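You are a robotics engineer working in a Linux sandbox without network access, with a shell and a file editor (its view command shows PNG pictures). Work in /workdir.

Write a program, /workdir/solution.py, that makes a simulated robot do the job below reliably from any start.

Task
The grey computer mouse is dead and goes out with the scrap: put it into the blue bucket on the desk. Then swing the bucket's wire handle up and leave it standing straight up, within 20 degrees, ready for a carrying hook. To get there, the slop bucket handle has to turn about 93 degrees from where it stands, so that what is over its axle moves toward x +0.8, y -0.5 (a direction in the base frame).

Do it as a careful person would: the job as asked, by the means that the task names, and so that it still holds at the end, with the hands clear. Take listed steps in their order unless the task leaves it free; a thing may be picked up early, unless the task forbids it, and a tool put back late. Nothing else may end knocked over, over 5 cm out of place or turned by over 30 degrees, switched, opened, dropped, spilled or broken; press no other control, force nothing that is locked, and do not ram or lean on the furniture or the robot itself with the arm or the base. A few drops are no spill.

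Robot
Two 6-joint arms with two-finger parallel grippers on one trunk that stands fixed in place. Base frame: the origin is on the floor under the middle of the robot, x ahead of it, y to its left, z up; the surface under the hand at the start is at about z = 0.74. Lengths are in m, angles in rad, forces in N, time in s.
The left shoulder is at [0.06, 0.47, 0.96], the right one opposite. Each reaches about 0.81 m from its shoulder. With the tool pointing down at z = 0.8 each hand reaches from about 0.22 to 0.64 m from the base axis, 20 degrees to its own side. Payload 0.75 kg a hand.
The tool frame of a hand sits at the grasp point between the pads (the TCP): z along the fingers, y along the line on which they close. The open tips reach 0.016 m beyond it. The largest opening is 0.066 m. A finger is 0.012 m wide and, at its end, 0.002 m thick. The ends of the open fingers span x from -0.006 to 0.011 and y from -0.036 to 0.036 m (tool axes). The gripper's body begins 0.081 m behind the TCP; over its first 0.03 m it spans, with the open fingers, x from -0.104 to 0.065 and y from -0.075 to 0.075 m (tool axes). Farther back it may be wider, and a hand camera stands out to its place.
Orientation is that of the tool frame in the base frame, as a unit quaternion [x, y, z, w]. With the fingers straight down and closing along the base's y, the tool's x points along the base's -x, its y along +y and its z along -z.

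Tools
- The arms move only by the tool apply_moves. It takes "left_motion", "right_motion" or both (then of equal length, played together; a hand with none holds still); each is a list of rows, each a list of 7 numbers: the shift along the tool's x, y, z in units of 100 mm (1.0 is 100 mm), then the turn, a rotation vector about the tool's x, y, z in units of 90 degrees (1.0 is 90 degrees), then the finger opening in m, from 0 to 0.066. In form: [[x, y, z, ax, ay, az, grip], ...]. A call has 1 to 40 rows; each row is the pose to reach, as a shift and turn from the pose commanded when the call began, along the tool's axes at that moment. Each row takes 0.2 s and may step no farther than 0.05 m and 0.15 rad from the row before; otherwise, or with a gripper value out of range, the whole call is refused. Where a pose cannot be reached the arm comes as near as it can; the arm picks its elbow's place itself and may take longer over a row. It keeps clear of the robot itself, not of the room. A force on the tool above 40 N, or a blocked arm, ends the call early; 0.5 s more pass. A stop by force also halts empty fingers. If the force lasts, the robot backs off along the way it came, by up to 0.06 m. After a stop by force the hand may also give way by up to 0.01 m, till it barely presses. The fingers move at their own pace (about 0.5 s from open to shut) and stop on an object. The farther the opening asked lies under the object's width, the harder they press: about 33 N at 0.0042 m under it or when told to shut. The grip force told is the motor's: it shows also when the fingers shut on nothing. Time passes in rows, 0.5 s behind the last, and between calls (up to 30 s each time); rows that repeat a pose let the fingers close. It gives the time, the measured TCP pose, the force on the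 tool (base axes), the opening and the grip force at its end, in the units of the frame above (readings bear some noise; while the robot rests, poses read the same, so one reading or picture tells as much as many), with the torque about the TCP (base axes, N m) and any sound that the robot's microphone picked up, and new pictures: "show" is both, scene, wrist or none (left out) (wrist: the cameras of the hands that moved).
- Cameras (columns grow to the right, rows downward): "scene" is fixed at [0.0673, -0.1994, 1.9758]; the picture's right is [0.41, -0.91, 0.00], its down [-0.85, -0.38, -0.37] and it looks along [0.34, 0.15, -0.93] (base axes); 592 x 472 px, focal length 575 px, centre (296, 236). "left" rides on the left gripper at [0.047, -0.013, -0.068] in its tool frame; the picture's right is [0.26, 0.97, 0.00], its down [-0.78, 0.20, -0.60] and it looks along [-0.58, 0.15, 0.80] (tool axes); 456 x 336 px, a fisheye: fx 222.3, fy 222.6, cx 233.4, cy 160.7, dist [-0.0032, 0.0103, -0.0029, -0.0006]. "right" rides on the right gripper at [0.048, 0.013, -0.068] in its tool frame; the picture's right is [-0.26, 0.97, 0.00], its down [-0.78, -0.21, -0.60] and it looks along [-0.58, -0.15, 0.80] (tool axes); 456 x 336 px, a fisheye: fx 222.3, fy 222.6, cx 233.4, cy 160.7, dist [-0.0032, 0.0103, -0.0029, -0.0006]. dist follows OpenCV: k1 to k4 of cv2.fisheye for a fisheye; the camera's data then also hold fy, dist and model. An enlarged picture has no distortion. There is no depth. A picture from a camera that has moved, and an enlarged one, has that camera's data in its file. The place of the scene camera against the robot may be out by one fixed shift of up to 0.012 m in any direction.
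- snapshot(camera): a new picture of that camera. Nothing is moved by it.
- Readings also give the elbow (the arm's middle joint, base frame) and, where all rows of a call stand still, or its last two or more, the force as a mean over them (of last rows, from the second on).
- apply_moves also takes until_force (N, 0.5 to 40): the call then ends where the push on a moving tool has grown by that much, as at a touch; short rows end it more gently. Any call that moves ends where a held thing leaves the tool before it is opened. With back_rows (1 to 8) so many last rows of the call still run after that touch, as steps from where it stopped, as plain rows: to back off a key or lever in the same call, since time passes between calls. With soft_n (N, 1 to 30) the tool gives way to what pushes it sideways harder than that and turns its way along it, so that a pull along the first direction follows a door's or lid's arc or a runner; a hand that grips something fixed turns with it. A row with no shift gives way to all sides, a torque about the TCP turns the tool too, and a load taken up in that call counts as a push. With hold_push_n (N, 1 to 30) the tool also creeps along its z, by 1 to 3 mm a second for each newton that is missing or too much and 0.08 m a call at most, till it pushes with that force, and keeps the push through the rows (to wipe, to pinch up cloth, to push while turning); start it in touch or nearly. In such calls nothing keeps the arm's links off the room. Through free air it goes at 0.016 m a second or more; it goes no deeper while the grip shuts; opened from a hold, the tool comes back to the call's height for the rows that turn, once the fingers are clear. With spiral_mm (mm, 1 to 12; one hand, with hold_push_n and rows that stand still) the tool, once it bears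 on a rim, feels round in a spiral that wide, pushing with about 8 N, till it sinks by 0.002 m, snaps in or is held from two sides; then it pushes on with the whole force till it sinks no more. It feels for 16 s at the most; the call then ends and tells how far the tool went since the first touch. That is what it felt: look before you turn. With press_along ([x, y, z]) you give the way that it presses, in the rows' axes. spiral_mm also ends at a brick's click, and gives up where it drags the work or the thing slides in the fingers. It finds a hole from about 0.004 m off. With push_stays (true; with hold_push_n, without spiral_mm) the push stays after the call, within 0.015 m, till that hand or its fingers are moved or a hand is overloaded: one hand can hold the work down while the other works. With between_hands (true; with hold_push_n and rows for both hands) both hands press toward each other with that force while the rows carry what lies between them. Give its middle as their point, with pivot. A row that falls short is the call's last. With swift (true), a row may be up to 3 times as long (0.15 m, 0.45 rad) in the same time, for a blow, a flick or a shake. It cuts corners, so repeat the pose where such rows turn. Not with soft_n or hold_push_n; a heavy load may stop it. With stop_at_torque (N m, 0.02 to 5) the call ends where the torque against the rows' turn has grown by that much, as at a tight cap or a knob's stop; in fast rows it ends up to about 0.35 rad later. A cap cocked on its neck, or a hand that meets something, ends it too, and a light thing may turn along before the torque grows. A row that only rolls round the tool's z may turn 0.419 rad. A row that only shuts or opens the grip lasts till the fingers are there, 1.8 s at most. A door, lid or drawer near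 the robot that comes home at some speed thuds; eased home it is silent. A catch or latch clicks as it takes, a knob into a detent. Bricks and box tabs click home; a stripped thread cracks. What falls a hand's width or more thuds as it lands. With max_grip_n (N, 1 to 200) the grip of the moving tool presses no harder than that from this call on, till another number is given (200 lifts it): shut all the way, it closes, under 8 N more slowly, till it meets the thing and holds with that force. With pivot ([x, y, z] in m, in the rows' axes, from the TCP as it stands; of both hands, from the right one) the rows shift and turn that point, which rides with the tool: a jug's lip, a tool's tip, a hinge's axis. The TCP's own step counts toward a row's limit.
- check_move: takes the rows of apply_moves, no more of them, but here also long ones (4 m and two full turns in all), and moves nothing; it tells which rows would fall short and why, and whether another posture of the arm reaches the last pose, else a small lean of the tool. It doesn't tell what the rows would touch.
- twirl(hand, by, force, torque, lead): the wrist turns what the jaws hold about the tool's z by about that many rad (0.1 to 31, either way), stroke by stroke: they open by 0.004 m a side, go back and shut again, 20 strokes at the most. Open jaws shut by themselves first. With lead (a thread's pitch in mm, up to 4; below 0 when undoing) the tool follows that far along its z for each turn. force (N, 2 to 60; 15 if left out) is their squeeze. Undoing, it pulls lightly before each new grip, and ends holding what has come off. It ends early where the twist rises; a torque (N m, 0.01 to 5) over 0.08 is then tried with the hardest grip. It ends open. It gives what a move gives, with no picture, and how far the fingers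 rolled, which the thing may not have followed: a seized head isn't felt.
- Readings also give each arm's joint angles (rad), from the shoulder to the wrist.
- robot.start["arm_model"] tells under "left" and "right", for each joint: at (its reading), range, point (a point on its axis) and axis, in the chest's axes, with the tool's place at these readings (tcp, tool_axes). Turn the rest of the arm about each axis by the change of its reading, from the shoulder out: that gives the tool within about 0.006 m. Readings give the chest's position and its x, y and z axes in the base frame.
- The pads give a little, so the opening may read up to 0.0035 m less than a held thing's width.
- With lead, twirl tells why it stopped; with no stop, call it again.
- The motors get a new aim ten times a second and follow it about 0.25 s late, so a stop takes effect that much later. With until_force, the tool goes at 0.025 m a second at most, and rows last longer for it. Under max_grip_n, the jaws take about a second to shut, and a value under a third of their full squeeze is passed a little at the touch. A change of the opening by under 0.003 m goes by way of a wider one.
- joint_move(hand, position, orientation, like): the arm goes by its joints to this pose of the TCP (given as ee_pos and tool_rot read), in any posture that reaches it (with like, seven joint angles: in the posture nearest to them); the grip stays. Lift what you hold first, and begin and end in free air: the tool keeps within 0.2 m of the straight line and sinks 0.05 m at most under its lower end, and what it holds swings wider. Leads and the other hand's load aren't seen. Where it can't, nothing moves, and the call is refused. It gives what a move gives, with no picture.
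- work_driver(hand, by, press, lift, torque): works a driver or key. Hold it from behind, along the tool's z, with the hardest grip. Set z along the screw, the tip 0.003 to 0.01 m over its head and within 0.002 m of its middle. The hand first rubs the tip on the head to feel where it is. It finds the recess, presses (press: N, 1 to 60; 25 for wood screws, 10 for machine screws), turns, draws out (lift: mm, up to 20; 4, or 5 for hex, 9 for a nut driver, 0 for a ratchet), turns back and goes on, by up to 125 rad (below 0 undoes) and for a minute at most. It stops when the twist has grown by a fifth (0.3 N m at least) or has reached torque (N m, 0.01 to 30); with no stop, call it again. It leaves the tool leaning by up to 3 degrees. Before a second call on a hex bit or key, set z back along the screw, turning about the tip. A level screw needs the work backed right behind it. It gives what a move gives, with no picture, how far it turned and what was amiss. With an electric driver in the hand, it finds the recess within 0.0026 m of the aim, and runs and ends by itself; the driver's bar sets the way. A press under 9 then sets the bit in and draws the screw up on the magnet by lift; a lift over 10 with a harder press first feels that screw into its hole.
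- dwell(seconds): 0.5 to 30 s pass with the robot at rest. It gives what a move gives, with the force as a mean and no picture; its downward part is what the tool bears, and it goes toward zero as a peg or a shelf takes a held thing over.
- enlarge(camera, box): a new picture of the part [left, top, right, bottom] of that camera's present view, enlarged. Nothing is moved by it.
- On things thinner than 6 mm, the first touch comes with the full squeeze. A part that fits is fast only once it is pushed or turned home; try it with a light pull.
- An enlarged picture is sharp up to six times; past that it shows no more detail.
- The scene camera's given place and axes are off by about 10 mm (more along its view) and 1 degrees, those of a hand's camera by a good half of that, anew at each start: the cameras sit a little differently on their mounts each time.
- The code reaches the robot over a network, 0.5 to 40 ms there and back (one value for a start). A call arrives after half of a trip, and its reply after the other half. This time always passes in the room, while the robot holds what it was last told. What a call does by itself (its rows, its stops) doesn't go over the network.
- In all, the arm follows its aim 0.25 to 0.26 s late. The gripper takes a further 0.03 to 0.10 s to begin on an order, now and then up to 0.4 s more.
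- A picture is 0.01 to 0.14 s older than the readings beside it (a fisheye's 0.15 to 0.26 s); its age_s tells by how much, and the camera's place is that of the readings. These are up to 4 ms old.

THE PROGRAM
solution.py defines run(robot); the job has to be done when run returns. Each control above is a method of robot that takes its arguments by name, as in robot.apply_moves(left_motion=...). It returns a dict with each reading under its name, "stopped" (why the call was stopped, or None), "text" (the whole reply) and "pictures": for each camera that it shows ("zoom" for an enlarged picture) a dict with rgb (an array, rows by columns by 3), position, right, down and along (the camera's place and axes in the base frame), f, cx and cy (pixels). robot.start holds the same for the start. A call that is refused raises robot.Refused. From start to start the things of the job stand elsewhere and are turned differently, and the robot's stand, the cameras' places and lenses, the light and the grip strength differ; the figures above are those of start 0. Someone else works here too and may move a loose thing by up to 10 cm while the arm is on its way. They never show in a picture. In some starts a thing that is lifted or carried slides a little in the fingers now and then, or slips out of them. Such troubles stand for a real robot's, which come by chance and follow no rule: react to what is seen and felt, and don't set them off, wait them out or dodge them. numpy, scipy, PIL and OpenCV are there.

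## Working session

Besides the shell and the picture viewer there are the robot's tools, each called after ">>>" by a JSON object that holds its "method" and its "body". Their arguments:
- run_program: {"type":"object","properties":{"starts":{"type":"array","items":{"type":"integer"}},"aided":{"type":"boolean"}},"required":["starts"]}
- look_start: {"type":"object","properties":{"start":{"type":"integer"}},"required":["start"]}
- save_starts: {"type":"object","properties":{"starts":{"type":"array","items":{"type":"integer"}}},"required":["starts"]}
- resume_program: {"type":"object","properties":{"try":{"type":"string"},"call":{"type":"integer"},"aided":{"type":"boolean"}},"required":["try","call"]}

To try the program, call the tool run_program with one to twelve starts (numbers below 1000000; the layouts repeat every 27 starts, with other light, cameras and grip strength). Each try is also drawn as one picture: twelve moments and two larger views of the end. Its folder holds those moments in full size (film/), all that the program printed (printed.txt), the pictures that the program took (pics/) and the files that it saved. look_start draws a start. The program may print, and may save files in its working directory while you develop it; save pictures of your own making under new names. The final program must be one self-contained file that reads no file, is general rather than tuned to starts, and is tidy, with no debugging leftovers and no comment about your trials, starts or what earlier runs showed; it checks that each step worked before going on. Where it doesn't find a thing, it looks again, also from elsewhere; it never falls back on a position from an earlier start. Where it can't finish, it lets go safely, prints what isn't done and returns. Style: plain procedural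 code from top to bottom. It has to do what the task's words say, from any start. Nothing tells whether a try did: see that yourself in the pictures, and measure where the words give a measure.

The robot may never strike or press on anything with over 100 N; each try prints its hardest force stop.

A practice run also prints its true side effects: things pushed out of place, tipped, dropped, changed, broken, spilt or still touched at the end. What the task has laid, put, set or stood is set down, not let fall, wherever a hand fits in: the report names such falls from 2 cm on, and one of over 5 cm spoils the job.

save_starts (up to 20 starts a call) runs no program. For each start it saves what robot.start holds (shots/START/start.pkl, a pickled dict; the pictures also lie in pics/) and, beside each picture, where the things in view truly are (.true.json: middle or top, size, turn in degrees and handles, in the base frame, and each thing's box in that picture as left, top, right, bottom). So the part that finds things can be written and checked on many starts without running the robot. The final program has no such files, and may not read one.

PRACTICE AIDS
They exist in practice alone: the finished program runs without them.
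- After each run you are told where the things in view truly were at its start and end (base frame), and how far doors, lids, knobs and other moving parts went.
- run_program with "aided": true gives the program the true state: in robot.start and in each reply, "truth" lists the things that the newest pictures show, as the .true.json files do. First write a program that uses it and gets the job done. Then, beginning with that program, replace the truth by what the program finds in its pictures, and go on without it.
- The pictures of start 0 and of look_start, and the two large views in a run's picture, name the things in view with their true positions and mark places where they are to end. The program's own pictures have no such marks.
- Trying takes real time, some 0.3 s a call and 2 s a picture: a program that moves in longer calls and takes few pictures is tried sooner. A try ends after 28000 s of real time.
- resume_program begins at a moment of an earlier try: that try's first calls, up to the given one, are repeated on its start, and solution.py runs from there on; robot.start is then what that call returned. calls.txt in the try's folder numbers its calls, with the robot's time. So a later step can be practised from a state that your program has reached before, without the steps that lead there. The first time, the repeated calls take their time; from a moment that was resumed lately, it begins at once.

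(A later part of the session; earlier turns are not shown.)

```bash
cd /workdir; cat dev/parts/22_looks.py dev/parts/24_belief.py
```

```text
# ---------------------------------------------------------------- how things look

def solid(points, shade, against=0):
    """A convex part. `against` is 1 if it is lighter than any background, -1 if darker, else 0."""
    hull = ConvexHull(points)
    edges = [(i, j, *np.delete(corners, k)) for i, corners in enumerate(hull.simplices)
             for k, j in enumerate(hull.neighbors[i]) if i < j]
    edges = np.array(edges)
    return {"faces": np.unique(hull.equations.round(5), axis=0), "sides": hull.equations[edges[:, :2]],
            "ends": hull.points[edges[:, 2:]], "middle": hull.points.mean(0), "shade": shade, "against": against}


def ring(a, b, z, count=24, centre=(0.0, 0.0)):
    return heading(np.arange(count) * 2 * np.pi / count) * [a, b, 0] + [*centre, z]


def dome(centre, a, b, c):
    return np.vstack([ring(a * np.cos(t), b * np.cos(t), centre[2] + c * np.sin(t), 20, centre[:2])
                      for t in np.linspace(0, 1.4, 6)])


def prism(profile, y0, y1):
    return np.array([[x, y, z] for x, z in profile for y in (y0, y1)])


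def strokes(corners, z):
    corners = np.column_stack([corners, np.full(len(corners), z)])
    return np.stack([corners[:-1], corners[1:]], 1)


BUTTON = [(0.002, 0.0305), (-0.0012, 0.0363), (0.02, 0.0348), (0.028, 0.0327), (0.0555, 0.019), (0.057, 0.0155), (0.0535, 0.0142)]
MOUSE_PARTS = [
    solid(np.vstack([ring(0.0582, 0.0313, z, 20, (-0.003, 0.0)) for z in (0.001, 0.0055)]), 0, -1),
    solid(dome((-0.003, 0.0, 0.0057), 0.057, 0.03, 0.031), 2),
    solid(dome((-0.0117, -0.0153, 0.0025), 0.037, 0.024, 0.0215), 1),
    solid(prism(BUTTON, 0.0036, 0.0205), 3),
    solid(prism(BUTTON, -0.0036, -0.0205), 3),
    solid(prism(ring(0.006, 0.006, 0, 10, (0.0265, 0.0298))[:, :2], -0.0032, 0.0032), 0, -1),
]
MOUSE_SKIN = np.unique(np.vstack([part["ends"][:, 0] for part in MOUSE_PARTS]), axis=0)
BUCKET_PARTS = [
    solid(np.vstack([ring(FOOT_RADIUS, FOOT_RADIUS, DESK_TOP, 36), ring(MOUTH_RADIUS, MOUTH_RADIUS, BUCKET_TOP - 0.006, 36)]), 1, 1),
    solid(np.vstack([np.vstack([ring(RIM_RADIUS, RIM_RADIUS, z, 48), ring(0.045, 0.045, z, 24, (0.045 - SPOUT_RADIUS, 0))])
                     for z in (BUCKET_TOP - 0.01, BUCKET_TOP - 0.002)]), 1, 1),
]
GRIP_PARTS = [solid(prism(ring(GRIP_THICK, GRIP_THICK, 0, 12, (WIRE_RADIUS, 0))[:, :2], -GRIP_HALF, GRIP_HALF), 1, 1)]
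WIRE = strokes(WIRE_RADIUS * heading(np.linspace(-1.5, 1.5, 41))[:, :2], 0.0)
FINGER_TIP = np.array([[x, y, z] for x, z in ((0.008, 0.0138), (-0.003, 0.0166)) for y in (-0.0004, 0.0002)]
                      + [[x, y, -0.033] for x in (0.0188, -0.0147) for y in (0.002, 0.018)])
FINGER_ROOT = np.array([[x, y, z] for x, z in ((0.019, -0.03), (-0.014, -0.03), (0.026, -0.05), (0.022, -0.075), (-0.034, -0.075))
                        for y in (0.002, 0.026)])
DESK_LINES = np.vstack([
    strokes(np.vstack([CUT_OUT[::-1] * [1, -1], CUT_OUT]), DESK_TOP),
    strokes([(0.77, -0.063), (0.684, 0.098), (0.665, 0.091), (0.798, -0.231), (0.665, -0.555), (0.684, -0.561), (0.77, -0.401)], 0.845),
    strokes(ring(0.032, 0.032, 0, 16, (0.238, -0.62))[:, :2], DESK_TOP),
    *[strokes(np.array([(0.172, 0.64), (0.188, 0.678), (0.23, 0.695), (0.55, 0.695)]) * [1, side], DESK_TOP) for side in (1, -1)],
    strokes([(0.19, 0.39), (0.307, 0.39), (0.307, 0.432), (0.19, 0.432)], 0.748),
])
# The size (m) of the details by which each thing is told.
GRAIN = {"mouse": 0.002, "bucket": 0.005, "handle": 0.003, "desk": 0.006, "left": 0.0008, "right": 0.0008}


def finger_parts(points, width):
    return [solid((points + [0, width / 2, 0]) * [1, side, 1], 0) for side in (1, -1)]


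def parts_of(world, thing):
    if thing in HANDS:
        return finger_parts(FINGER_TIP, world[thing]["width"])
    return {"mouse": MOUSE_PARTS, "bucket": BUCKET_PARTS, "handle": GRIP_PARTS, "desk": []}[thing]


def crossing(part, points, eye, margin=0.0):
    """Where the lines from the points (0) to the eye (1) enter and leave a part; NaN if they miss it."""
    normals, offsets = part["faces"][:, :3], part["faces"][:, 3] - margin
    rate = (eye - points) @ normals.T + 1e-12
    at = -(points @ normals.T + offsets) / rate
    enter, leave = np.where(rate < 0, at, -np.inf).max(1), np.where(rate > 0, at, np.inf).min(1)
    return np.where(enter < leave, [enter, leave], np.nan)


def dotted(ends, spacing):
    """Points at even spacing on these strokes, and the strokes' directions there."""
    along = ends[:, 1] - ends[:, 0]
    run = np.r_[0, np.cumsum(np.linalg.norm(along, axis=1))]
    marks = np.arange(spacing / 2, run[-1], spacing)
    k = np.searchsorted(run, marks) - 1
    return ends[k, 0] + unit(along[k]) * (marks - run[k])[:, None], unit(along[k])


def silhouette(parts, eye, spacing):
    """Rows of point, direction and contrast (1: lighter inside, -1: darker, 0: either) on the parts' visible outlines."""
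    rows = []
    for part in parts:
        facing = part["sides"] @ np.r_[eye, 1] > 0
        points, along = dotted(part["ends"][facing[:, 0] != facing[:, 1]], spacing)
        along *= np.sign(np.sum(np.cross(along, points - eye) * (points - part["middle"]), 1))[:, None]
        contrast, depth, shown = np.full(len(points), part["against"]), np.full(len(points), -np.inf), np.ones(len(points), bool)
        for other in parts:
            if other is not part:
                leave = crossing(other, points, eye)[1]
                nearer = leave > depth
                depth[nearer], contrast[nearer] = leave[nearer], np.sign(part["shade"] - other["shade"])
                shown[nearer] = part["shade"] != other["shade"]
        rows.append(np.column_stack([points, along, contrast])[shown & (depth < 0)])
    return np.vstack(rows)


def wire_outline(eye, spacing):
    points, along = dotted(WIRE[np.abs(WIRE[:, :, 1]).min(1) > GRIP_HALF], 2 * spacing)
    aside = WIRE_THICK * unit(np.cross(along, points - eye))
    return np.vstack([np.column_stack([points + side * aside, side * along, np.zeros(len(points))]) for side in (1, -1)])


# ---------------------------------------------------------------- what is believed, and how surely

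# The unknowns, with how far off each may be at first. An arm's joints are off by a steady part and by
# a part ("play") that changes with the posture; cameras by a shift and a turn in their own axes.
DOUBT = {
    "desk": [0.1, 0.3],
    "bucket": [0.3, 0.3, 0.01],
    "handle": [0.02],
    "mouse": [0.3, 0.3, 0.0015, 3.0, 0.015, 0.015],
    "scene camera": [0.008, 0.008, 0.014, 0.011, 0.011, 0.011],
    **{hand + part: doubt for hand in HANDS for part, doubt in (
        ("", [0.014, 0.022, 0.03, 0.045, 0.05, 0.05]),
        (" play", [0.004, 0.005, 0.007, 0.008, 0.008, 0.008]),
        (" camera", [0.004, 0.004, 0.006, 0.008, 0.008, 0.008]))},
}
ENDS = np.cumsum([len(doubt) for doubt in DOUBT.values()])
SLOT = {name: slice(end - len(doubt), end) for (name, doubt), end in zip(DOUBT.items(), ENDS)}


def chain(a, b):
    """The pose b, given in the frame a."""
    return a[0] + (a[1] @ b[0][..., None])[..., 0], a[1] @ b[1]


def inverse(a):
    return -a[1].T @ a[0], a[1].T


def camera_pose(picture):
    return np.array(picture["position"]), Rotation.from_matrix(
        np.column_stack([picture[k] for k in ("right", "down", "along")])).as_matrix()


def frame(world, name, state=None):
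    """Origin and axes of a thing, a hand or a camera, by the believed state or by other states."""
    state = world["state"] if state is None else state
    v = state[..., SLOT[name]]
    if name in HANDS:
        return tool_pose(name, world[name]["read"] + v + state[..., SLOT[name + " play"]])
    if name.endswith("camera"):
        mounted = chain(world[name], (v[..., :3], spin(v[..., 3:])))
        return mounted if name == "scene camera" else chain(frame(world, name.split()[0], state), mounted)
    if name == "mouse":
        axes = turn(2, v[..., 3]) @ turn(0, v[..., 4]) @ turn(1, v[..., 5])
        pose = v[..., :3] - axes @ PINCH, axes
        return chain(frame(world, world["holder"], state), pose) if world["holder"] else pose
    if name == "handle":
        return chain(frame(world, "bucket", state), (AXLE_HEIGHT * UP, turn(1, -v[..., 0])))
    return v[..., :2] @ np.eye(2, 3), turn(2, v[..., 2] if name == "bucket" else 0 * v[..., 0])


def other_hand(hand):
    return HANDS[hand == "left"]


def joint_error(world, hand):
    return world["state"][SLOT[hand]] + world["state"][SLOT[hand + " play"]]


def joints(world, hand):
    """The angles at which an arm's joints are believed to stand."""
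    return world[hand]["read"] + joint_error(world, hand)


def load_of(world, hand):
    """The mouse's pose in the tool frame, if that hand holds it."""
    return chain(inverse(frame(world, hand)), frame(world, "mouse")) if world["holder"] == hand else None


def loosened(cover, name, doubt):
    """The covariance with more doubt about one of the unknowns."""
    cover = cover.copy()
    cover[SLOT[name], SLOT[name]] += np.diag(np.square(doubt))
    return cover


def assume(world, name, values, doubt):
    """Begin anew with one of the unknowns."""
    world["state"][SLOT[name]] = values
    world["cover"][SLOT[name], :] = world["cover"][:, SLOT[name]] = 0
    world["cover"] = loosened(world["cover"], name, doubt)


def pixels(picture, eye, points):
    x, y, z = np.moveaxis((points - eye[0][..., None, :]) @ eye[1], -1, 0)
    if picture.get("model") == "fisheye":
        off = np.hypot(x, y) + 1e-9
        angle = np.arctan2(off, z)
        scale = angle * np.polyval([*picture["dist"][::-1], 1], np.minimum(angle, 1.5) ** 2) / off
    else:
        scale = 1 / np.maximum(z, 1e-3)
    return np.stack([picture["cx"] + picture["f"] * scale * x, picture["cy"] + picture.get("fy", picture["f"]) * scale * y], -1)


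def sighted(world, picture, thing, points, state):
    """The pixels of points that are given in a thing's own frame."""
    origin, axes = frame(world, thing, state)
    eye = frame(world, picture["camera"] + " camera", state)
    return pixels(picture, eye, origin[..., None, :] + points @ np.swapaxes(axes, -1, -2))


def outline(world, picture, thing, state):
    """The edges that a thing would show: their points, pixels, outward normals and contrasts, and pixels per metre."""
    camera = picture["camera"]
    eye, (origin, axes) = frame(world, camera + " camera", state), frame(world, thing, state)
    spacing = 1.5 * GRAIN[thing]
    if thing == "desk":
        rows = np.pad(np.hstack(dotted(DESK_LINES, spacing)), ((0, 0), (0, 1)))
    else:
        rows = silhouette(parts_of(world, thing), (eye[0] - origin) @ axes, spacing)
    if thing == "handle":
        rows = np.vstack([rows, wire_outline((eye[0] - origin) @ axes, spacing)])
    points = origin + rows[:, :3] @ axes.T
    at = pixels(picture, eye, points)
    normals = unit(pixels(picture, eye, points + 1e-4 * rows[:, 3:6] @ axes.T) - at)[:, ::-1] * [1, -1]
    height, width = picture["clear"].shape
    shown = picture["clear"][np.clip(at[:, 1], 0, height - 1).astype(int), np.clip(at[:, 0], 0, width - 1).astype(int)]
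    if thing in HANDS:
        shown = rows[:, 2] > FINGER_ROOT[:, 2].max()
    elif thing != "bucket":
        centre, turned = frame(world, "bucket", state)
        enter = [crossing(part, (points - centre) @ turned, (eye[0] - centre) @ turned)[0] for part in BUCKET_PARTS]
        shown &= (np.linalg.norm((points - centre)[:, :2], axis=1) < FOOT_RADIUS) | ~np.any((np.array(enter) > 0) & (np.array(enter) < 1), 0)
    return {"thing": thing, "points": rows[shown, :3], "at": at[shown], "normals": normals[shown], "contrast": rows[shown, 6],
            "scale": picture["f"] / np.linalg.norm(points.mean(0) - eye[0]), "whole": len(rows)}


def settle(world, picture, marks, state, cover):
    """The state that best fits both the belief and the edges found, its covariance, and what misfit is left."""
    trust = np.linalg.inv(cover)
    for _ in range(3):
        trials = state + 1e-5 * np.eye(len(state) + 1, len(state))
        misfit = np.hstack([np.sum((sighted(world, picture, m["thing"], m["points"], trials) - m["found"]) * m["normals"], -1) / m["blur"]
                            for m in marks])
        slope, misfit = (misfit[:-1] - misfit[-1]) / 1e-5, misfit[-1]
        share = np.hstack([m["weight"] * min(1.0, 12 / (m["weight"].sum() + 1)) for m in marks])
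        weight = share / (1 + misfit ** 2)
        sharpness = trust + (slope * weight) @ slope.T
        state = state - np.linalg.solve(sharpness, trust @ (state - world["state"]) + slope @ (weight * misfit))
    change = state - world["state"]
    return state, np.linalg.inv(sharpness), change @ trust @ change + share @ np.log1p(misfit ** 2)


# ---------------------------------------------------------------- finding things in pictures

def prepared(world, camera, picture):
    """A picture with a mask of what the robot itself does not hide."""
    picture = dict(picture, camera=camera)
    eye = frame(world, camera + " camera")
    clear = np.zeros(picture["rgb"].shape[:2], np.uint8)
    clear[3:-3, 3:-3] = 1
    for hand in HANDS:
        if hand == camera:
            for part in finger_parts(FINGER_TIP, world[hand]["width"]) + finger_parts(FINGER_ROOT, world[hand]["width"]):
                rim = cv2.convexHull(sighted(world, picture, hand, dotted(part["ends"], 0.002)[0], None).astype(np.int32))
                cv2.polylines(cv2.fillConvexPoly(clear, rim, 0), [rim], True, 0, 7)
        else:
            for centre, radius in zip(*arm_balls(hand, joints(world, hand))):
                if (centre - eye[0]) @ eye[1][:, 2] > 0.05:
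                    u, v = pixels(picture, eye, centre[None])[0]
                    cv2.circle(clear, (int(u), int(v)), int(picture["f"] * (radius + 0.012) / np.linalg.norm(centre - eye[0])), 0, -1)
    if camera == "scene":
        shelf = SHELF_FRONT + frame(world, "desk")[0][0]
        for slab in (grid([shelf, shelf + 0.4], [-0.8, 1.0], [SHELF_TOP]), grid([-0.1, BEAM_FRONT], [-0.6, 0.6], [BEAM_TOP])):
            cv2.fillConvexPoly(clear, cv2.convexHull(pixels(picture, eye, slab).astype(np.int32)), 0)
    else:
        clear &= cv2.circle(np.zeros_like(clear), (int(picture["cx"]), int(picture["cy"])), int(1.04 * picture["f"]), 1, -1)
    picture["clear"] = clear > 0
    return picture


def slopes(picture, thing, blur):
    """The picture's gradient, in units of the least that counts as an edge: of blueness for the bucket, else of brightness."""
    rgb = cv2.GaussianBlur(picture["rgb"].astype(np.float32), (0, 0), blur)
    grey = rgb.mean(2)
    patch = (int(8 * blur) | 1,) * 2
    tone, gain = grey, float(blur) / 0.012 / (cv2.blur(grey, patch) + 20)
    if thing == "bucket":
        blue = (rgb[..., 2] - rgb[..., 0]) / (rgb[..., 2] + 15)
        cast = np.median(blue[np.abs(blue) < 0.25])
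        tone = rgb[..., 2] * (1 - cast) - rgb[..., 0]
        gain *= 0.4 * np.clip((0.22 + cast - cv2.erode(blue, np.ones(patch))) / 0.08, 0, 1)
    return np.dstack(np.gradient(tone)[::-1]) * gain[..., None]


def seek(world, picture, thing, states, reach):
    """Shift a thing's outline over the picture, by up to `reach` (m), for each of these states: (score, state, edges), best first."""
    drawn = [(state, outline(world, picture, thing, state)) for state in states]
    cell = max(GRAIN[thing] * drawn[0][1]["scale"], 1.0)
    g = slopes(picture, thing, max(0.7, 0.35 * cell))
    size = np.linalg.norm(g, axis=2)
    u, v = np.moveaxis(g / (size[..., None] + 1e-6), -1, 0)
    field = np.dstack([u, v, u * u - v * v, 2 * u * v]) * (size ** 2 / (size ** 2 + 1))[..., None]
    field = cv2.GaussianBlur(cv2.resize(field, None, fx=1 / cell, fy=1 / cell, interpolation=cv2.INTER_AREA), (0, 0), 0.7)
    span = int(reach * drawn[0][1]["scale"] / cell)
    finds = []
    for state, edges in drawn:
        if len(edges["at"]) < 12:
            continue
        cells = np.round((edges["at"] + 0.5) / cell - 0.5).astype(int)
        corner, (u, v), sign = cells.min(0), edges["normals"].T, edges["contrast"]
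        stamp = np.zeros((*(cells.max(0) - corner + 1)[::-1], 4), np.float32)
        even = 1 - 0.4 * np.abs(sign)
        np.add.at(stamp, tuple((cells - corner).T[::-1]), np.column_stack([-0.6 * sign * u, -0.6 * sign * v, even * (u * u - v * v), even * 2 * u * v]))
        window = cv2.warpAffine(field, np.column_stack([np.eye(2), span - corner]), (stamp.shape[1] + 2 * span, stamp.shape[0] + 2 * span))
        _, score, _, where = cv2.minMaxLoc(cv2.matchTemplate(window, stamp, cv2.TM_CCORR))
        edges["found"] = edges["at"] + (np.array(where) - span) * cell
        finds.append((score / np.sqrt(len(cells) * edges["whole"]), state, edges))
    return sorted(finds, key=lambda find: -find[0])


def match(gradient, edges, blur):
    """Look across each expected edge for the real one, about `blur` pixels off."""
    steps = np.linspace(-2.5, 2.5, 21) * max(blur, 1.0)
    spots = (edges["at"][:, None] + steps[:, None] * edges["normals"][:, None]).astype(np.float32)
    g = cv2.remap(gradient, spots, None, cv2.INTER_LINEAR)
    across = np.sum(g * edges["normals"][:, None], -1)
    across = np.where(edges["contrast"][:, None] == 0, np.abs(across), np.maximum(-across * edges["contrast"][:, None], 0))
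    worth = (across ** 2 / (np.sum(g * g, -1) + 1e-6)) ** 4 * across ** 2 / (across ** 2 + 1)
    before, here, after = across[:, :-2], across[:, 1:-1], across[:, 2:]
    worth = worth[:, 1:-1] * (here >= before) * (here > after)
    best = np.arange(len(g)), np.argmax(worth * here ** 0.3 * np.exp(-0.25 * (steps[1:-1] / steps[14]) ** 2), 1)
    part = 0.5 * (before - after)[best] / np.minimum((before - 2 * here + after)[best], -1e-6)
    off = steps[1:-1][best[1]] + np.clip(part, -0.5, 0.5) * (steps[1] - steps[0])
    return dict(edges, found=edges["at"] + off[:, None] * edges["normals"], weight=worth[best], blur=blur, off=off)


def borne(edges):
    """How well each matched edge point bears the outline out, from 0 to 1."""
    return edges["weight"] * np.exp(-0.25 * (edges["off"] / edges["blur"]) ** 2)


def refine(world, picture, find, cover):
    """Fit a find to the picture's edges: the share of its outline that is borne out, the state and the matched edges."""
    _, state, edges = find
    grain = max(GRAIN[edges["thing"]] * edges["scale"], 1.0)
    gradient = slopes(picture, edges["thing"], max(0.7, 0.25 * grain))
    pins = [dict(edges, normals=np.tile(way, (len(edges["at"]), 1)), weight=np.full(len(edges["at"]), 1e4), blur=2 * grain)
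            for way in np.eye(2)]
    for _ in range(2):
        state = settle(world, picture, pins, state, cover)[0]
    for share in (1.5, 1.0, 0.7, 0.5, 0.35, 0.3):
        edges = outline(world, picture, edges["thing"], state)
        if len(edges["at"]) < 12:
            return 0.0, state, edges
        edges = match(gradient, edges, max(share * grain, 0.6))
        state = settle(world, picture, [edges], state, cover)[0]
    return borne(edges).sum() / max(len(edges["at"]), 0.5 * edges["whole"]), state, edges


def guessed(world, name, values):
    """States like the believed one, but for these values of one unknown."""
    states = np.tile(world["state"], (len(values), 1))
    states[:, SLOT[name]] = values
    return states


def grid(*axes):
    return np.stack(np.meshgrid(*axes, indexing="ij"), -1).reshape(-1, len(axes))


def believe(world, picture, marks, state, loose):
    """Take matched edges into the belief; as a thing that was moved, if they do not agree with what was known."""
    still, moved = (settle(world, picture, marks, state, cover) for cover in (world["cover"], loose))
    world["state"], world["cover"], _ = still if still[2] < moved[2] + 12 else moved
```

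```bash
cd /workdir; cat dev/parts/26_clear.py dev/parts/28_plan.py
```

```text
# ---------------------------------------------------------------- keeping clear

def within(world, thing, points):
    """The points' x, y and z in a thing's own frame."""
    origin, axes = frame(world, thing)
    return np.moveaxis((points - origin) @ axes, -1, 0)


def furniture_distance(world, points):
    x, y, z = within(world, "desk", points)
    off = y - MONITOR_CENTRE[1]
    screen = np.maximum(MONITOR_RADIUS - np.hypot(x - MONITOR_CENTRE[0], np.clip(off, -MONITOR_HALF, MONITOR_HALF)), 0.6 - x)
    square = np.maximum(screen, 0) ** 2 + np.maximum(np.abs(off) - MONITOR_HALF, 0) ** 2
    for box in FURNITURE:
        square = np.minimum(square, sum((v - np.clip(v, low, high)) ** 2 for v, (low, high) in zip((x, y, z), box)))
    return np.minimum(np.sqrt(square), np.hypot(np.maximum(points[..., 0] - BEAM_FRONT, 0), np.maximum(z - BEAM_TOP, 0)))


def desk_distance(world, points):
    return points[..., 2] - DESK_TOP


def bucket_distance(world, points):
    x, y, z = within(world, "bucket", points)
    r, wall = np.hypot(x, y), np.interp(z, [DESK_TOP, BUCKET_TOP], [FOOT_RADIUS, MOUTH_RADIUS]) - 0.002
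    lip = np.hypot(r - (RIM_RADIUS - 0.005), z - (BUCKET_TOP - 0.005)) - 0.005
    return np.minimum(np.hypot(r - wall, np.maximum(z - BUCKET_TOP, 0)) - 0.003, lip)


def handle_distance(world, points):
    out, along, across = within(world, "handle", points)
    wire = np.hypot(np.hypot(np.maximum(out, 0), along) - WIRE_RADIUS, np.hypot(across, np.minimum(out, 0))) - WIRE_THICK
    grip = np.hypot(np.hypot(out - WIRE_RADIUS, across), np.maximum(np.abs(along) - GRIP_HALF + GRIP_THICK, 0))
    return np.minimum(wire, grip - GRIP_THICK)


def ball_distance(points, centres, radii):
    square = np.sum(points ** 2, -1)[..., None] - 2 * points @ centres.T + np.sum(centres ** 2, -1)
    return (np.sqrt(np.abs(square)) - radii).min(-1)


def mouse_distance(world, points):
    origin, axes = frame(world, "mouse")
    return ball_distance(points, origin + MOUSE_BALLS[:, :3] @ axes.T, MOUSE_BALLS[:, 3])


OBSTACLES = {"furniture": furniture_distance, "desk": desk_distance, "bucket": bucket_distance,
             "handle": handle_distance, "mouse": mouse_distance}


def clearance(world, hand, q, load=None, touch=(), skip=()):
    """The least gap (m) round the arm at the postures q, or -1 where it cannot stand so.

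    The fingers and their load may touch what `touch` names; what `skip` names is left out."""
    fit = joint_room(q - joint_error(world, hand)) > 0.06
    gap = np.full(fit.shape, -1.0)
    points, radii = arm_balls(hand, q[fit], OPEN, load)
    other = other_hand(hand)
    centres, sizes = arm_balls(other, PARKED[other] if "other arm" in skip else joints(world, other))
    d = ball_distance(points, centres[::3], sizes[::3] + 0.035)
    for name, distance in OBSTACLES.items():
        if name not in skip and not (name == "mouse" and load):
            some = slice(LINK_ENDS[4] if name in touch else None)
            d[:, some] = np.minimum(d[:, some], distance(world, points[:, some]))
    inner, outer = slice(0, LINK_ENDS[1], 2), slice(LINK_ENDS[3], None)
    own = (np.linalg.norm(points[:, outer, None] - points[:, None, inner], axis=-1) - radii[inner]).min(-1)
    foot = np.linalg.norm(points[:, outer] - SHOULDER[hand] + 0.06 * UP, axis=-1) - 0.11
    d[:, outer] = np.minimum(d[:, outer], np.minimum(own, foot))
    gap[fit] = (d - radii).min(-1)
    return gap


def between(a, b):
    n = int(np.abs((b - a) * [1, 1, 1, 0.4, 0.5, 0.3]).max() / 0.035) + 2
    return a + np.linspace(0, 1, n)[:, None] * (b - a)


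def route(world, hand, goal, margin):
    """Postures from where the arm stands to the goal that keep clear of everything, or None."""
    start, load = joints(world, hand), load_of(world, hand)
    rng = np.random.default_rng(0)
    weight = np.array([1, 1, 0.8, 0.3, 0.4, 0.2])

    def gap(q):
        return clearance(world, hand, q, load)

    ends = np.array([start, goal])
    at_ends = gap(ends)

    def free(q):
        eased = at_ends - 0.004 + 0.1 * np.linalg.norm((q[:, None] - ends) * weight, axis=-1)
        return gap(q) >= np.minimum(margin, eased.min(1))

    if free(between(start, goal)).all():
        return ends[1:]
    trees = [([start], [-1]), ([goal], [-1])]
    low, high = np.maximum(ends.min(0) - 0.8, JOINT_LOW), np.minimum(ends.max(0) + 0.8, JOINT_HIGH)
    for k in range(600):
        target, met = rng.uniform(low, high), False
        for reach, (nodes, parents) in zip((12, None), trees[::1 if k % 2 else -1]):
            nearest = np.argmin(np.linalg.norm((np.array(nodes) - target) * weight, axis=1))
            steps = between(nodes[nearest], target)[1:reach]
            count = np.argmin(np.r_[free(steps), False])
            if count == 0:
                break
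            target, met = steps[count - 1], reach is None and count == len(steps)
            nodes.append(target)
            parents.append(nearest)
        if met:
            break
    else:
        return None
    halves = []
    for nodes, parents in trees:
        trail = [len(nodes) - 1]
        while parents[trail[-1]] >= 0:
            trail.append(parents[trail[-1]])
        halves.append([nodes[i] for i in trail])
    corners = halves[0][::-1] + halves[1][1:]
    path = np.vstack([between(a, b) for a, b in zip(corners, corners[1:])])
    for _ in range(80):
        i, j = np.sort(rng.choice(len(path), 2, replace=False))
        cut = between(path[i], path[j])
        if free(cut).all():
            path = np.vstack([path[:i], cut, path[j + 1:]])
    return path[1:]


# ---------------------------------------------------------------- planning

PARKED = {"left": np.array([0.5, -0.7, 1.9, 0.0, 1.7, 0.0]), "right": np.array([0.0, -0.7, 1.9, 0.0, 1.7, 0.0])}
STAND_OFF = 0.08                  # from where a hand takes its first close look
MOUSE_SEAT = DESK_TOP + 0.0015    # between the bare desk and the top of the mouse pad


def optimum(worth, centre, spread, first=1500, rounds=5, count=200):
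    """The best worth and values that a narrowing random search finds within centre +- spread."""
    rng = np.random.default_rng(1)
    best, width = np.zeros((1, len(centre))), 1.0
    for n in [first] + [count] * rounds:
        trials = best[rng.integers(len(best), size=n)] + width * rng.uniform(-1, 1, (n, len(centre)))
        trials = np.vstack([best, np.clip(trials, -1, 1)])
        worths = np.nan_to_num(worth(centre + trials * spread), nan=-9.0)
        best, width = trials[np.argsort(-worths)[:8]], min(0.55 * width, 0.4)
    return worths.max(), centre + best[0] * spread


def ease(q):
    """A small cost (m of clearance) for postures near a joint's limit."""
    return 0.06 * np.minimum(joint_room(q) - 0.3, 0)


def hold(tilt, side):
    """The tool's pose in the mouse's frame for a pinch of its buttons; a tilt above 0 leans the hand beyond the nose."""
    axes = turn(1, tilt) @ tool_axes(-UP, np.multiply.outer(np.where(side > 0, 1, -1), [0.0, 1.0, 0.0]))
    rearward = np.multiply.outer(np.minimum(tilt, 0), [0.018, 0.0, -0.005])
    return PINCH + rearward - PAD * axes[..., 2], axes


def backed(pose, by):
    return pose[0] - by * pose[1][..., 2], pose[1]


def pinch_worth(world, hand, mouse, tilt, side):
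    """How freely a hand comes to this hold on a mouse that lies so."""
    origin, axes = hold(tilt, side)
    body = origin[:, None] + LINK_BALLS[4][:, :3] @ np.swapaxes(axes, 1, 2)
    over = (ball_distance(body, MOUSE_BALLS[:, :3], MOUSE_BALLS[:, 3]) - LINK_BALLS[4][:, 3]).min(1)
    q = np.array([posture(hand, *backed(chain(mouse, (origin, axes)), by)) for by in (0.0, 0.08)])
    gap = np.minimum(clearance(world, hand, q, touch=["desk"], skip=["mouse", "other arm"]), over)
    return (np.minimum(gap, 0.035) + ease(q)).min(0) - 0.004 * np.abs(q[1] - q[0]).max(-1) - 0.008 * (side > 0)


def bucket_postures(world, load, v, height):
    """The left arm's postures that hold the mouse over the bucket's floor; v is its shift, yaw, roll and pitch."""
    centre = frame(world, "bucket")[0]
    way = SHOULDER["left"] - centre
    axes = turn(2, np.arctan2(way[1], way[0]) + v[..., 2]) @ turn(0, v[..., 3]) @ turn(1, v[..., 4])
    lowest = (axes[..., 2, :] @ MOUSE_SKIN.T).min(-1)
    origin = centre + np.stack([v[..., 0], v[..., 1], height - lowest], -1)
    return posture("left", *chain((origin, axes), inverse(load)))


def floor_pose(world, load, inertia, **effort):
    """How well, and how, a held mouse can be laid on the bucket's floor: clear of the wall and as flat as may be."""
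    def worth(v):
        q = bucket_postures(world, load, v, BUCKET_FLOOR - 0.006)
        gap = clearance(world, "left", q, load, touch=["desk"], skip=["other arm"])
        rolled = q[:, 5] - joints(world, "left")[5]
        return np.minimum(gap, 0.02) + 0.3 * ease(q) - 0.008 * v[:, 4] ** 2 - 0.03 * v[:, 3] ** 2 - inertia * rolled ** 2

    return optimum(worth, np.array([0, 0, 0, 0, -0.3]), np.array([0.05, 0.05, np.pi, 0.25, 1.0]), **effort)


def plan_entry(world):
    """The left arm's postures from above the rim down to the floor, with the mouse as it is held now."""
    load = load_of(world, "left")
    v = floor_pose(world, load, 0.001, first=6000, rounds=7)[1]
    heights = np.linspace(BUCKET_FLOOR - 0.006, BUCKET_TOP + 0.04, 16)
    path = [bucket_postures(world, load, v, heights[0])]
    for height in heights[1:]:
        def worth(trials):
            q = bucket_postures(world, load, trials, height)
            gap = clearance(world, "left", np.array([q, (q + path[-1]) / 2]), load, touch=["desk"]).min(0)
            return np.minimum(gap, 0.035) + 0.3 * ease(q) - 0.03 * np.sum((q - path[-1]) ** 2, -1)

        v = optimum(worth, v, np.array([0.015, 0.015, 0.1, 0.08, 0.15]), first=100, rounds=2, count=60)[1]
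        path.append(bucket_postures(world, load, v, height))
    return np.array(path[::-1])


def desk_under(world, points):
    """How far these points are from the desk's front edge."""
    x, y, _ = within(world, "desk", points)
    return np.minimum(x - np.interp(np.abs(y), CUT_OUT[:, 1], CUT_OUT[:, 0]), 0.55 - np.abs(y))


def plan_pick(world):
    """Hand, tilt and side for the next pick, and where to set the mouse down; no place if it can go into the bucket.

    Only the left arm reaches the bucket's floor, and best with the mouse's nose toward it."""
    mouse = frame(world, "mouse")
    tilts = np.radians([-45, -25, 0, 25, 45])
    into = {side: [floor_pose(world, inverse(hold(tilt, side)), 0.0, rounds=4, count=100)[0] for tilt in tilts] for side in (-1, 1)}

    def left_worth(pose, tilt, side):
        entry = np.where(side > 0, np.interp(tilt, tilts, into[1]) - 0.002, np.interp(tilt, tilts, into[-1]))
        return pinch_worth(world, "left", pose, tilt, side) + 1.5 * (entry - 0.02) - 0.004 * tilt ** 2

    def spot(v):
        return v[..., 2:4] @ np.eye(2, 3) + MOUSE_SEAT * UP, turn(2, v[..., 4])

    direct, v = optimum(lambda v: left_worth(mouse, v[:, 0], v[:, 1]), np.zeros(2), np.array([0.85, 1]), first=200, rounds=1)
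    plans = [(direct + 0.01, "left", *v, None)]
    if direct > 0.004:
        return plans[0]
    for hand in HANDS:
        def worth(v):
            first = pinch_worth(world, hand, mouse, v[:, 0], v[:, 1]) - 0.004 * v[:, 0] ** 2
            v = np.where(first[:, None] > 0, v, np.nan)
            pose = spot(v)
            balls = pose[0][:, None] + MOUSE_BALLS[:, :3] @ np.swapaxes(pose[1], 1, 2)
            lying = np.min([desk_under(world, balls), bucket_distance(world, balls) - 0.02, furniture_distance(world, balls) - 0.02], (0, 2))
            worths = np.array([first, pinch_worth(world, hand, pose, v[:, 0], v[:, 1]), np.minimum(lying, 0.035),
                               left_worth(pose, v[:, 5], -1)])
            return 0.7 * worths.min(0) + 0.3 * worths.mean(0)

        best, v = optimum(worth, np.array([0, 0, 0.38, 0.0, 2.2, 0.45]), np.array([0.85, 1, 0.14, 0.3, 0.8, 0.4]), first=8000, rounds=7)
        plans.append((best, hand, v[0], v[1], spot(v)))
    return max(plans, key=lambda plan: plan[0])


def lifting_axes(world, lift, v):
    """At a lift from the side where the handle lies: the wire's axes (outward, along, onward) and the tool's.

    The stance v tells where on the wire's arc the fingers are (0 at the grip), and the hand's tilt about
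    the wire, its swing along the wire and its twist."""
    wire = turn(2, world["state"][SLOT["bucket"]][2] + world["handle side"]) @ turn(1, -lift) @ turn(2, v[..., 0])
    return wire, wire @ turn(1, -v[..., 1]) @ turn(2, v[..., 2]) @ turn(0, v[..., 3]) @ tool_axes([-1.0, 0.0, 0.0], UP)


def girth(v):
    """The handle's half thickness where the fingers meet it."""
    return np.interp(np.abs(v[..., :1]), [0.24, 0.34], [GRIP_THICK, WIRE_THICK])


def scoop_pose(world, v, rise, deeper=0.0):
    """The tool's pose with its lower fingertip just outside the rim: under the lying handle (rise 0) or above the rim (1)."""
    wire, axes = lifting_axes(world, 0.0, v)
    nearer = np.sum(axes @ (FINGER_TIP[0] - FINGER_TIP[2]) * wire[..., 0], -1, keepdims=True) < 0
    corner = np.where(nearer, FINGER_TIP[0], FINGER_TIP[2]) - np.sign(np.cos(v[..., 3:4])) * [0, OPEN / 2, 0]
    height = 0.032 * rise - (0.007 + (girth(v) + 0.012) / np.cos(v[..., 1:2])) * (1 - rise)
    tip = frame(world, "handle")[0] + (RIM_RADIUS - 0.004 + girth(v) - deeper) * wire[..., 0] + height * UP
    return chain((tip, axes), (-corner, np.eye(3)))


def pushing_pose(world, lift, v, across=0.0):
    """The tool's pose with the handle at this lift lying on the lower finger (across 0), the upper one (1) or between."""
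    wire, axes = lifting_axes(world, lift, v)
    slack = OPEN - 2 * girth(v)[..., 0] - 0.024 * np.abs(np.sin(v[..., 3]))
    seat = np.stack([0.0025 + 0 * slack, np.sign(np.cos(v[..., 3])) * slack * (across - 0.5), 0.015 - 0.022 / np.cos(v[..., 2]) ** 0.7], -1)
    return chain((frame(world, "handle")[0] + WIRE_RADIUS * wire[..., 0], axes), (-seat, np.eye(3)))


def sweep_poses(world, v, last):
    """From where the handle has cleared the rim to the last lift; the hand turns from its low stance to its high one."""
    first = np.arcsin((0.32 + 0.1 * v[..., 1]) / np.maximum(np.cos(v[..., 0]), 0.55))
    return [pushing_pose(world, first + t * (last - first), v[..., :4] + t * (v[..., 4:] - v[..., :4])) for t in np.linspace(0, 1, 6)]


def plan_lift(world):
    """How well the handle can be swung up, by which hand, and that hand's stances, low and high."""
    plans = []
    for hand, twist, arc in [(hand, twist, arc) for hand in HANDS for twist in (0, np.pi) for arc in (0.22, 1.15)]:
        def worth(v):
            under, sweep = scoop_pose(world, v[:, :4], 0.0), sweep_poses(world, v, np.pi / 2)
            q = np.array([posture(hand, *pose) for pose in (backed(under, STAND_OFF), under, *sweep, backed(sweep[-1], 0.06))])
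            q[:, joint_room(q).min(0) < 0.06] = np.nan
            gap = clearance(world, hand, q, touch=["bucket"], skip=["handle", "mouse"])
            awkward = (v - [0, 0.6, 0, twist, 0, 0, 0, twist]) ** 2 @ [0.008, 0.008, 0.006, 0.06, 0.015, 0.004, 0.004, 0.02]
            thin = 1.5 * (GRIP_THICK - girth(v)[:, 0])
            return (np.minimum(gap, 0.03) + 0.6 * ease(q)).min(0) - awkward - thin - 0.004 * np.sum(np.diff(q, axis=0) ** 2, (0, 2))

        best, v = optimum(worth, np.array([0, 0.5, 0, twist, 0, 0, 0, twist]), np.array([arc, 0.7, 1.05, 0.3, 0.8 * arc, 1.0, 1.1, 0.5]),
                          first=int(12000 * arc), rounds=7, count=150)
        plans.append((best, hand, v))
    return max(plans, key=lambda plan: plan[0])
```

```bash
cd /workdir; cat dev/parts/30_motion.py dev/parts/40_sight.py
```

```text
# ---------------------------------------------------------------- moving the arms

def note(world, reply):
    """Take in the readings. What was learnt of an arm's play fades as it moves on."""
    for hand in HANDS:
        read = np.delete(reply[hand + "_joint angles"], 2) * JOINT_SIGN[hand]
        keep, play = np.exp(-np.linalg.norm(read - world[hand].get("read", read))), hand + " play"
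        world["state"][SLOT[play]] *= keep
        world["cover"][SLOT[play], :] *= keep
        world["cover"][:, SLOT[play]] *= keep
        world["cover"] = loosened(world["cover"], play, np.sqrt(1 - keep ** 2) * np.array(DOUBT[play]))
        world[hand].update(read=read, width=reply[hand + "_grip_width"])


def rest(world, hand):
    """After a stop, an arm is commanded to where it stands."""
    world[hand].update(aim=tool_pose(hand, world[hand]["read"]), lead=np.zeros(6))


def lever(hand, q):
    """How far the wrist stands out from the shoulder; the shoulder's friction grows with it."""
    return np.linalg.norm((links(hand, q)[3][0] - SHOULDER[hand])[..., :2], axis=-1)


def resample(hand, path, step):
    """The path as rows of even pace, with a gentle beginning and end."""
    t = np.linspace(0, len(path) - 1, 20 * len(path) + 200)
    fine = np.column_stack([np.interp(t, np.arange(len(path)), joint) for joint in path.T])
    p, r = tool_pose(hand, fine)
    twist = np.linalg.norm(rotvec(r[1:] @ np.swapaxes(r[:-1], 1, 2)), axis=1)
    cost = np.max([np.linalg.norm(np.diff(p, axis=0), axis=1) / step, twist / min(0.1, 6 * step),
                   np.abs(np.diff(fine, axis=0)).max(1) / 0.12], axis=0)
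    run = np.r_[0, np.cumsum(cost)]
    pace = np.r_[0.5, np.ones(max(0, int(np.ceil(run[-1] - 1.3)))), 0.55, 0.25]
    marks = np.cumsum(pace) / pace.sum() * run[-1]
    return np.column_stack([np.interp(marks, run, joint) for joint in fine.T])


def send(world, hand, positions, axes, **options):
    """Play tool poses as rows. Tells whether they ran without a stop."""
    arm = world[hand]
    for k in range(0, len(positions), 40):
        (p0, r0), p, r = arm["aim"], positions[k:k + 40], axes[k:k + 40]
        rows = np.column_stack([(p - p0) @ r0 * 10, rotvec(r0.T @ r) / (np.pi / 2), np.full(len(p), arm["grip"])])
        reply = world["robot"].apply_moves(**{hand + "_motion": rows.tolist()}, **options)
        note(world, reply)
        arm["aim"] = p[-1], r[-1]
        if reply["stopped"]:
            rest(world, hand)
            return False
    return True


def drive(world, hand, path, step=0.03):
    """Follow postures; the command leads each joint by what friction holds it back."""
    arm = world[hand]
    goals = resample(hand, np.vstack([arm["read"], path - joint_error(world, hand)]), step)
    commands, turned_at, wanted = [], arm["read"].copy(), arm["lead"].copy()
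    for goal in np.vstack([goals, goals[-1]]):
        moving = np.abs(goal - turned_at) > 0.003
        full = FRICTION * np.sign(goal - turned_at)
        if full[1] < 0:
            full[1] = -arm["lag"] * lever(hand, goal)
        wanted[moving], turned_at[moving] = full[moving], goal[moving]
        arm["lead"] = arm["lead"] + np.clip(wanted - arm["lead"], -0.018, 0.018)
        commands.append(np.clip(goal + arm["lead"], JOINT_LOW, JOINT_HIGH))
    if not send(world, hand, *tool_pose(hand, np.array(commands))):
        return False
    arm["lead"] = commands[-1] - arm["read"]
    if np.abs(arm["lead"]).max() > 0.12:
        return repose(world, hand, goals[-1])
    if goals[-1, 1] - goals[-3, 1] < -0.01 and lever(hand, goals[-1]) > 0.25:
        arm["lag"] += 0.5 * (np.clip(-arm["lead"][1] / lever(hand, goals[-1]), 0.03, 0.14) - arm["lag"])
    return True


def repose(world, hand, q):
    """Go to a posture by the joints, when the wrist has ended up turned another way than planned."""
    robot, (p, r) = world["robot"], tool_pose(hand, q)
    try:
        reply = robot.joint_move(hand=hand, position=p.tolist(), orientation=Rotation.from_matrix(r).as_quat().tolist(),
                                 like=np.insert(q * JOINT_SIGN[hand], 2, 0.0).tolist())
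    except robot.Refused:
        rest(world, hand)
        return False
    note(world, reply)
    world[hand].update(aim=(p, r), lead=np.clip(q - world[hand]["read"], -0.06, 0.06))
    if reply["stopped"]:
        rest(world, hand)
    return not reply["stopped"]


def glide(world, hand, poses, step=0.015, exact=False):
    """Move the tool in straight lines through these poses; with `exact`, correct until it is at the last."""
    for _ in range(3 if exact else 1):
        path = joints(world, hand)[None]
        for pose in poses:
            path = np.vstack([path, straight(hand, path[-1], *pose)])
            if joint_room(path[1:] - joint_error(world, hand)).min() < 0:
                return False
        if not drive(world, hand, path[1:], step):
            return False
        poses = poses[-1:]
        if np.linalg.norm(frame(world, hand)[0] - poses[0][0]) < 0.0025:
            break
    return True


def travel(world, hand, goal):
    """Take an arm to a posture through free air."""
    if clearance(world, hand, goal[None], load_of(world, hand))[0] < 0:
        return False
    for margin in (0.04, 0.025, 0.012):
        path = route(world, hand, goal, margin)
        if path is not None:
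            return drive(world, hand, path)
    return False


def park(world, hand):
    """Take an arm out of the way and out of the scene camera's view of the desk."""
    for _ in range(3):
        if np.abs(joints(world, hand) - PARKED[hand]).max() < 0.15 or travel(world, hand, PARKED[hand]):
            return
    raise Unfinished(f"the {hand} arm finds no free way back")


def fingers(world, hand, opening):
    """Open or shut the fingers with the arm at rest."""
    world[hand]["grip"] = opening
    p, r = world[hand]["aim"]
    return send(world, hand, np.tile(p, (4, 1)), np.tile(r, (4, 1, 1)))


# ---------------------------------------------------------------- looking

# The share of its outline that a picture has to bear out before a thing counts as seen.
SURE = {"mouse": 0.42, "bucket": 0.3, "handle": 0.3, "desk": 0.33, "left": 0.48, "right": 0.48}
SHIFTED = {"mouse": [0.08, 0.08, 0.002, 3.0, 0.02, 0.02], "bucket": [0.08, 0.08, 0.05]}
SLID = [0.006, 0.002, 0.006, 0.06, 0.06, 0.5]
YAWS = np.radians(np.arange(-180, 180, 12))


def look(world, camera, around=None, span=0.0):
    """A picture with the robot at rest; from the scene camera, it can be enlarged to a span round a point."""
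    robot = world["robot"]
    note(world, robot.dwell(seconds=0.5))
    if around is None:
        picture = prepared(world, camera, robot.snapshot(camera=camera)["pictures"][camera])
        return picture if camera == "scene" else calibrated(world, picture)
    whole, eye = robot.start["pictures"]["scene"], frame(world, "scene camera")
    half = whole["f"] * span / np.linalg.norm(around - eye[0])
    centre = np.clip(pixels(whole, eye, around[None])[0], half, np.array(whole["rgb"].shape[1::-1]) - half)
    box = np.r_[centre - half, centre + half].round().astype(int).tolist()
    return prepared(world, camera, robot.enlarge(camera=camera, box=box)["pictures"]["zoom"])


def fits(world, picture, thing, states, reach, cover, count):
    """The best fits of a thing near these states, as (quality, state, edges)."""
    finds = seek(world, picture, thing, states, reach)[:count]
    return sorted((refine(world, picture, find, cover) for find in finds), key=lambda fit: -fit[0])


def spot(world, picture, thing, states, reach, loose, count=3):
    """Take a thing into the belief if the picture shows it near these states. Tells whether it does."""
    found = fits(world, picture, thing, states, reach, loose, count)
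    if not found or found[0][0] < SURE[thing]:
        return False
    believe(world, picture, [found[0][2]], found[0][1], loose)
    return True


def varied(world, name, *steps):
    """States like the believed one, with one unknown changed by every combination of these steps."""
    return guessed(world, name, world["state"][SLOT[name]] + grid(*steps))


def calibrated(world, picture):
    """Find from the fingers' outlines how a hand's camera sits on its mount."""
    hand, steps = picture["camera"], [-0.005, 0.0, 0.005]
    if world[hand]["calibrated"] or world[hand]["width"] < OPEN - 0.003:
        return picture
    mounts = varied(world, hand + " camera", steps, steps, steps, [0], [0], [0])
    world[hand]["calibrated"] = spot(world, picture, hand, mounts, 0.006, world["cover"], 6)
    return prepared(world, hand, picture)


def best_borne(world, picture, things, states):
    """Of these states, the one whose outlines the picture bears out best, and by how many edge points."""
    scores = np.zeros(len(states))
    for thing in things:
        gradient = slopes(picture, thing, 1.0)
        for k, state in enumerate(states):
            edges = outline(world, picture, thing, state)
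            if len(edges["at"]):
                scores[k] += np.sum(borne(match(gradient, edges, 0.0015 * edges["scale"])) - 0.3)
    return states[np.argmax(scores)], scores.max() - np.median(scores)


def see_mouse(world, picture, reach=0.12):
    """Find the mouse near where it is thought to lie, however it is turned."""
    turned = varied(world, "mouse", [0], [0], [0], YAWS, [0], [0])
    world["mouse seen"] = spot(world, picture, "mouse", turned, reach, loosened(world["cover"], "mouse", SHIFTED["mouse"]), 4)
    return world["mouse seen"]


def see_load(world, picture):
    """Measure how the mouse sits between the fingers."""
    world["cover"] = loosened(world["cover"], "mouse", 0.3 * np.array(SLID))
    pivoted = varied(world, "mouse", [0], [0], [0], [0], [0], np.radians(np.arange(-20, 61, 8)) * -1)
    return spot(world, picture, "mouse", pivoted, 0.012, loosened(world["cover"], "mouse", SLID), 4)


def see_bucket(world, picture):
    """Find the bucket near where it is thought to stand."""
    steps = [0.0, -0.06, 0.06]
    return spot(world, picture, "bucket", varied(world, "bucket", steps, steps, [0]), 0.05,
                loosened(world["cover"], "bucket", SHIFTED["bucket"]), 4)


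def see_handle(world, picture, lifts):
    """Find the handle at one of these lifts."""
    return spot(world, picture, "handle", guessed(world, "handle", grid(lifts)), 0.012, loosened(world["cover"], "handle", [1.0]), 4)


def find_desk(world):
    for _ in range(3):
        states = guessed(world, "desk", grid([0.0], np.arange(-0.3, 0.41, 0.1)))
        if spot(world, look(world, "scene"), "desk", states, 0.1, world["cover"]):
            return
    raise Unfinished("the desk is not to be seen")


def find_bucket(world):
    """Find the bucket anywhere on the desk."""
    for _ in range(3):
        states = guessed(world, "bucket", grid([0.42], np.arange(-0.6, 0.61, 0.2), [world["state"][SLOT["bucket"]][2]]))
        if spot(world, look(world, "scene"), "bucket", states, 0.15, loosened(world["cover"], "bucket", [0.3, 0.3, 0])):
            return
    raise Unfinished("the bucket is not to be seen")


def find_handle(world):
    """From above, find how the bucket is turned and how its handle stands."""
    for _ in range(3):
        picture = look(world, "scene", frame(world, "handle")[0], 0.2)
        see_bucket(world, picture)
        trials = []
        for lift in (HANDLE_DOWN, np.pi / 2, np.pi - HANDLE_DOWN):
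            states = varied(world, "bucket", [0], [0], np.radians(np.arange(-180, 180, 4)))
            states[:, SLOT["handle"]] = lift
            trials.append(best_borne(world, picture, ["bucket", "handle"], states))
        state = max(trials, key=lambda trial: trial[1])[0]
        world["cover"] = loosened(loosened(world["cover"], "bucket", [0, 0, 0.1]), "handle", [0.02])
        world["state"] = state
        if see_handle(world, picture, state[SLOT["handle"]]):
            return
    raise Unfinished("the bucket's handle is not to be seen")


def find_mouse(world):
    """Find the mouse anywhere on the desk or in the bucket."""
    assume(world, "mouse", [0.45, 0, MOUSE_SEAT + PINCH[2], 0, 0, 0], DOUBT["mouse"])
    states = guessed(world, "mouse", grid([0.3, 0.52], np.arange(-0.6, 0.61, 0.22), [MOUSE_SEAT + PINCH[2]], YAWS, [0], [0]))
    found = fits(world, look(world, "scene"), "mouse", states, 0.12, world["cover"], 12)
    for _, state, _ in found[:3]:
        world["state"][SLOT["mouse"]] = state[SLOT["mouse"]]
        if see_mouse(world, look(world, "scene", frame(world, "mouse")[0], 0.12), 0.04):
            return
    raise Unfinished("the mouse is not to be seen")
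```

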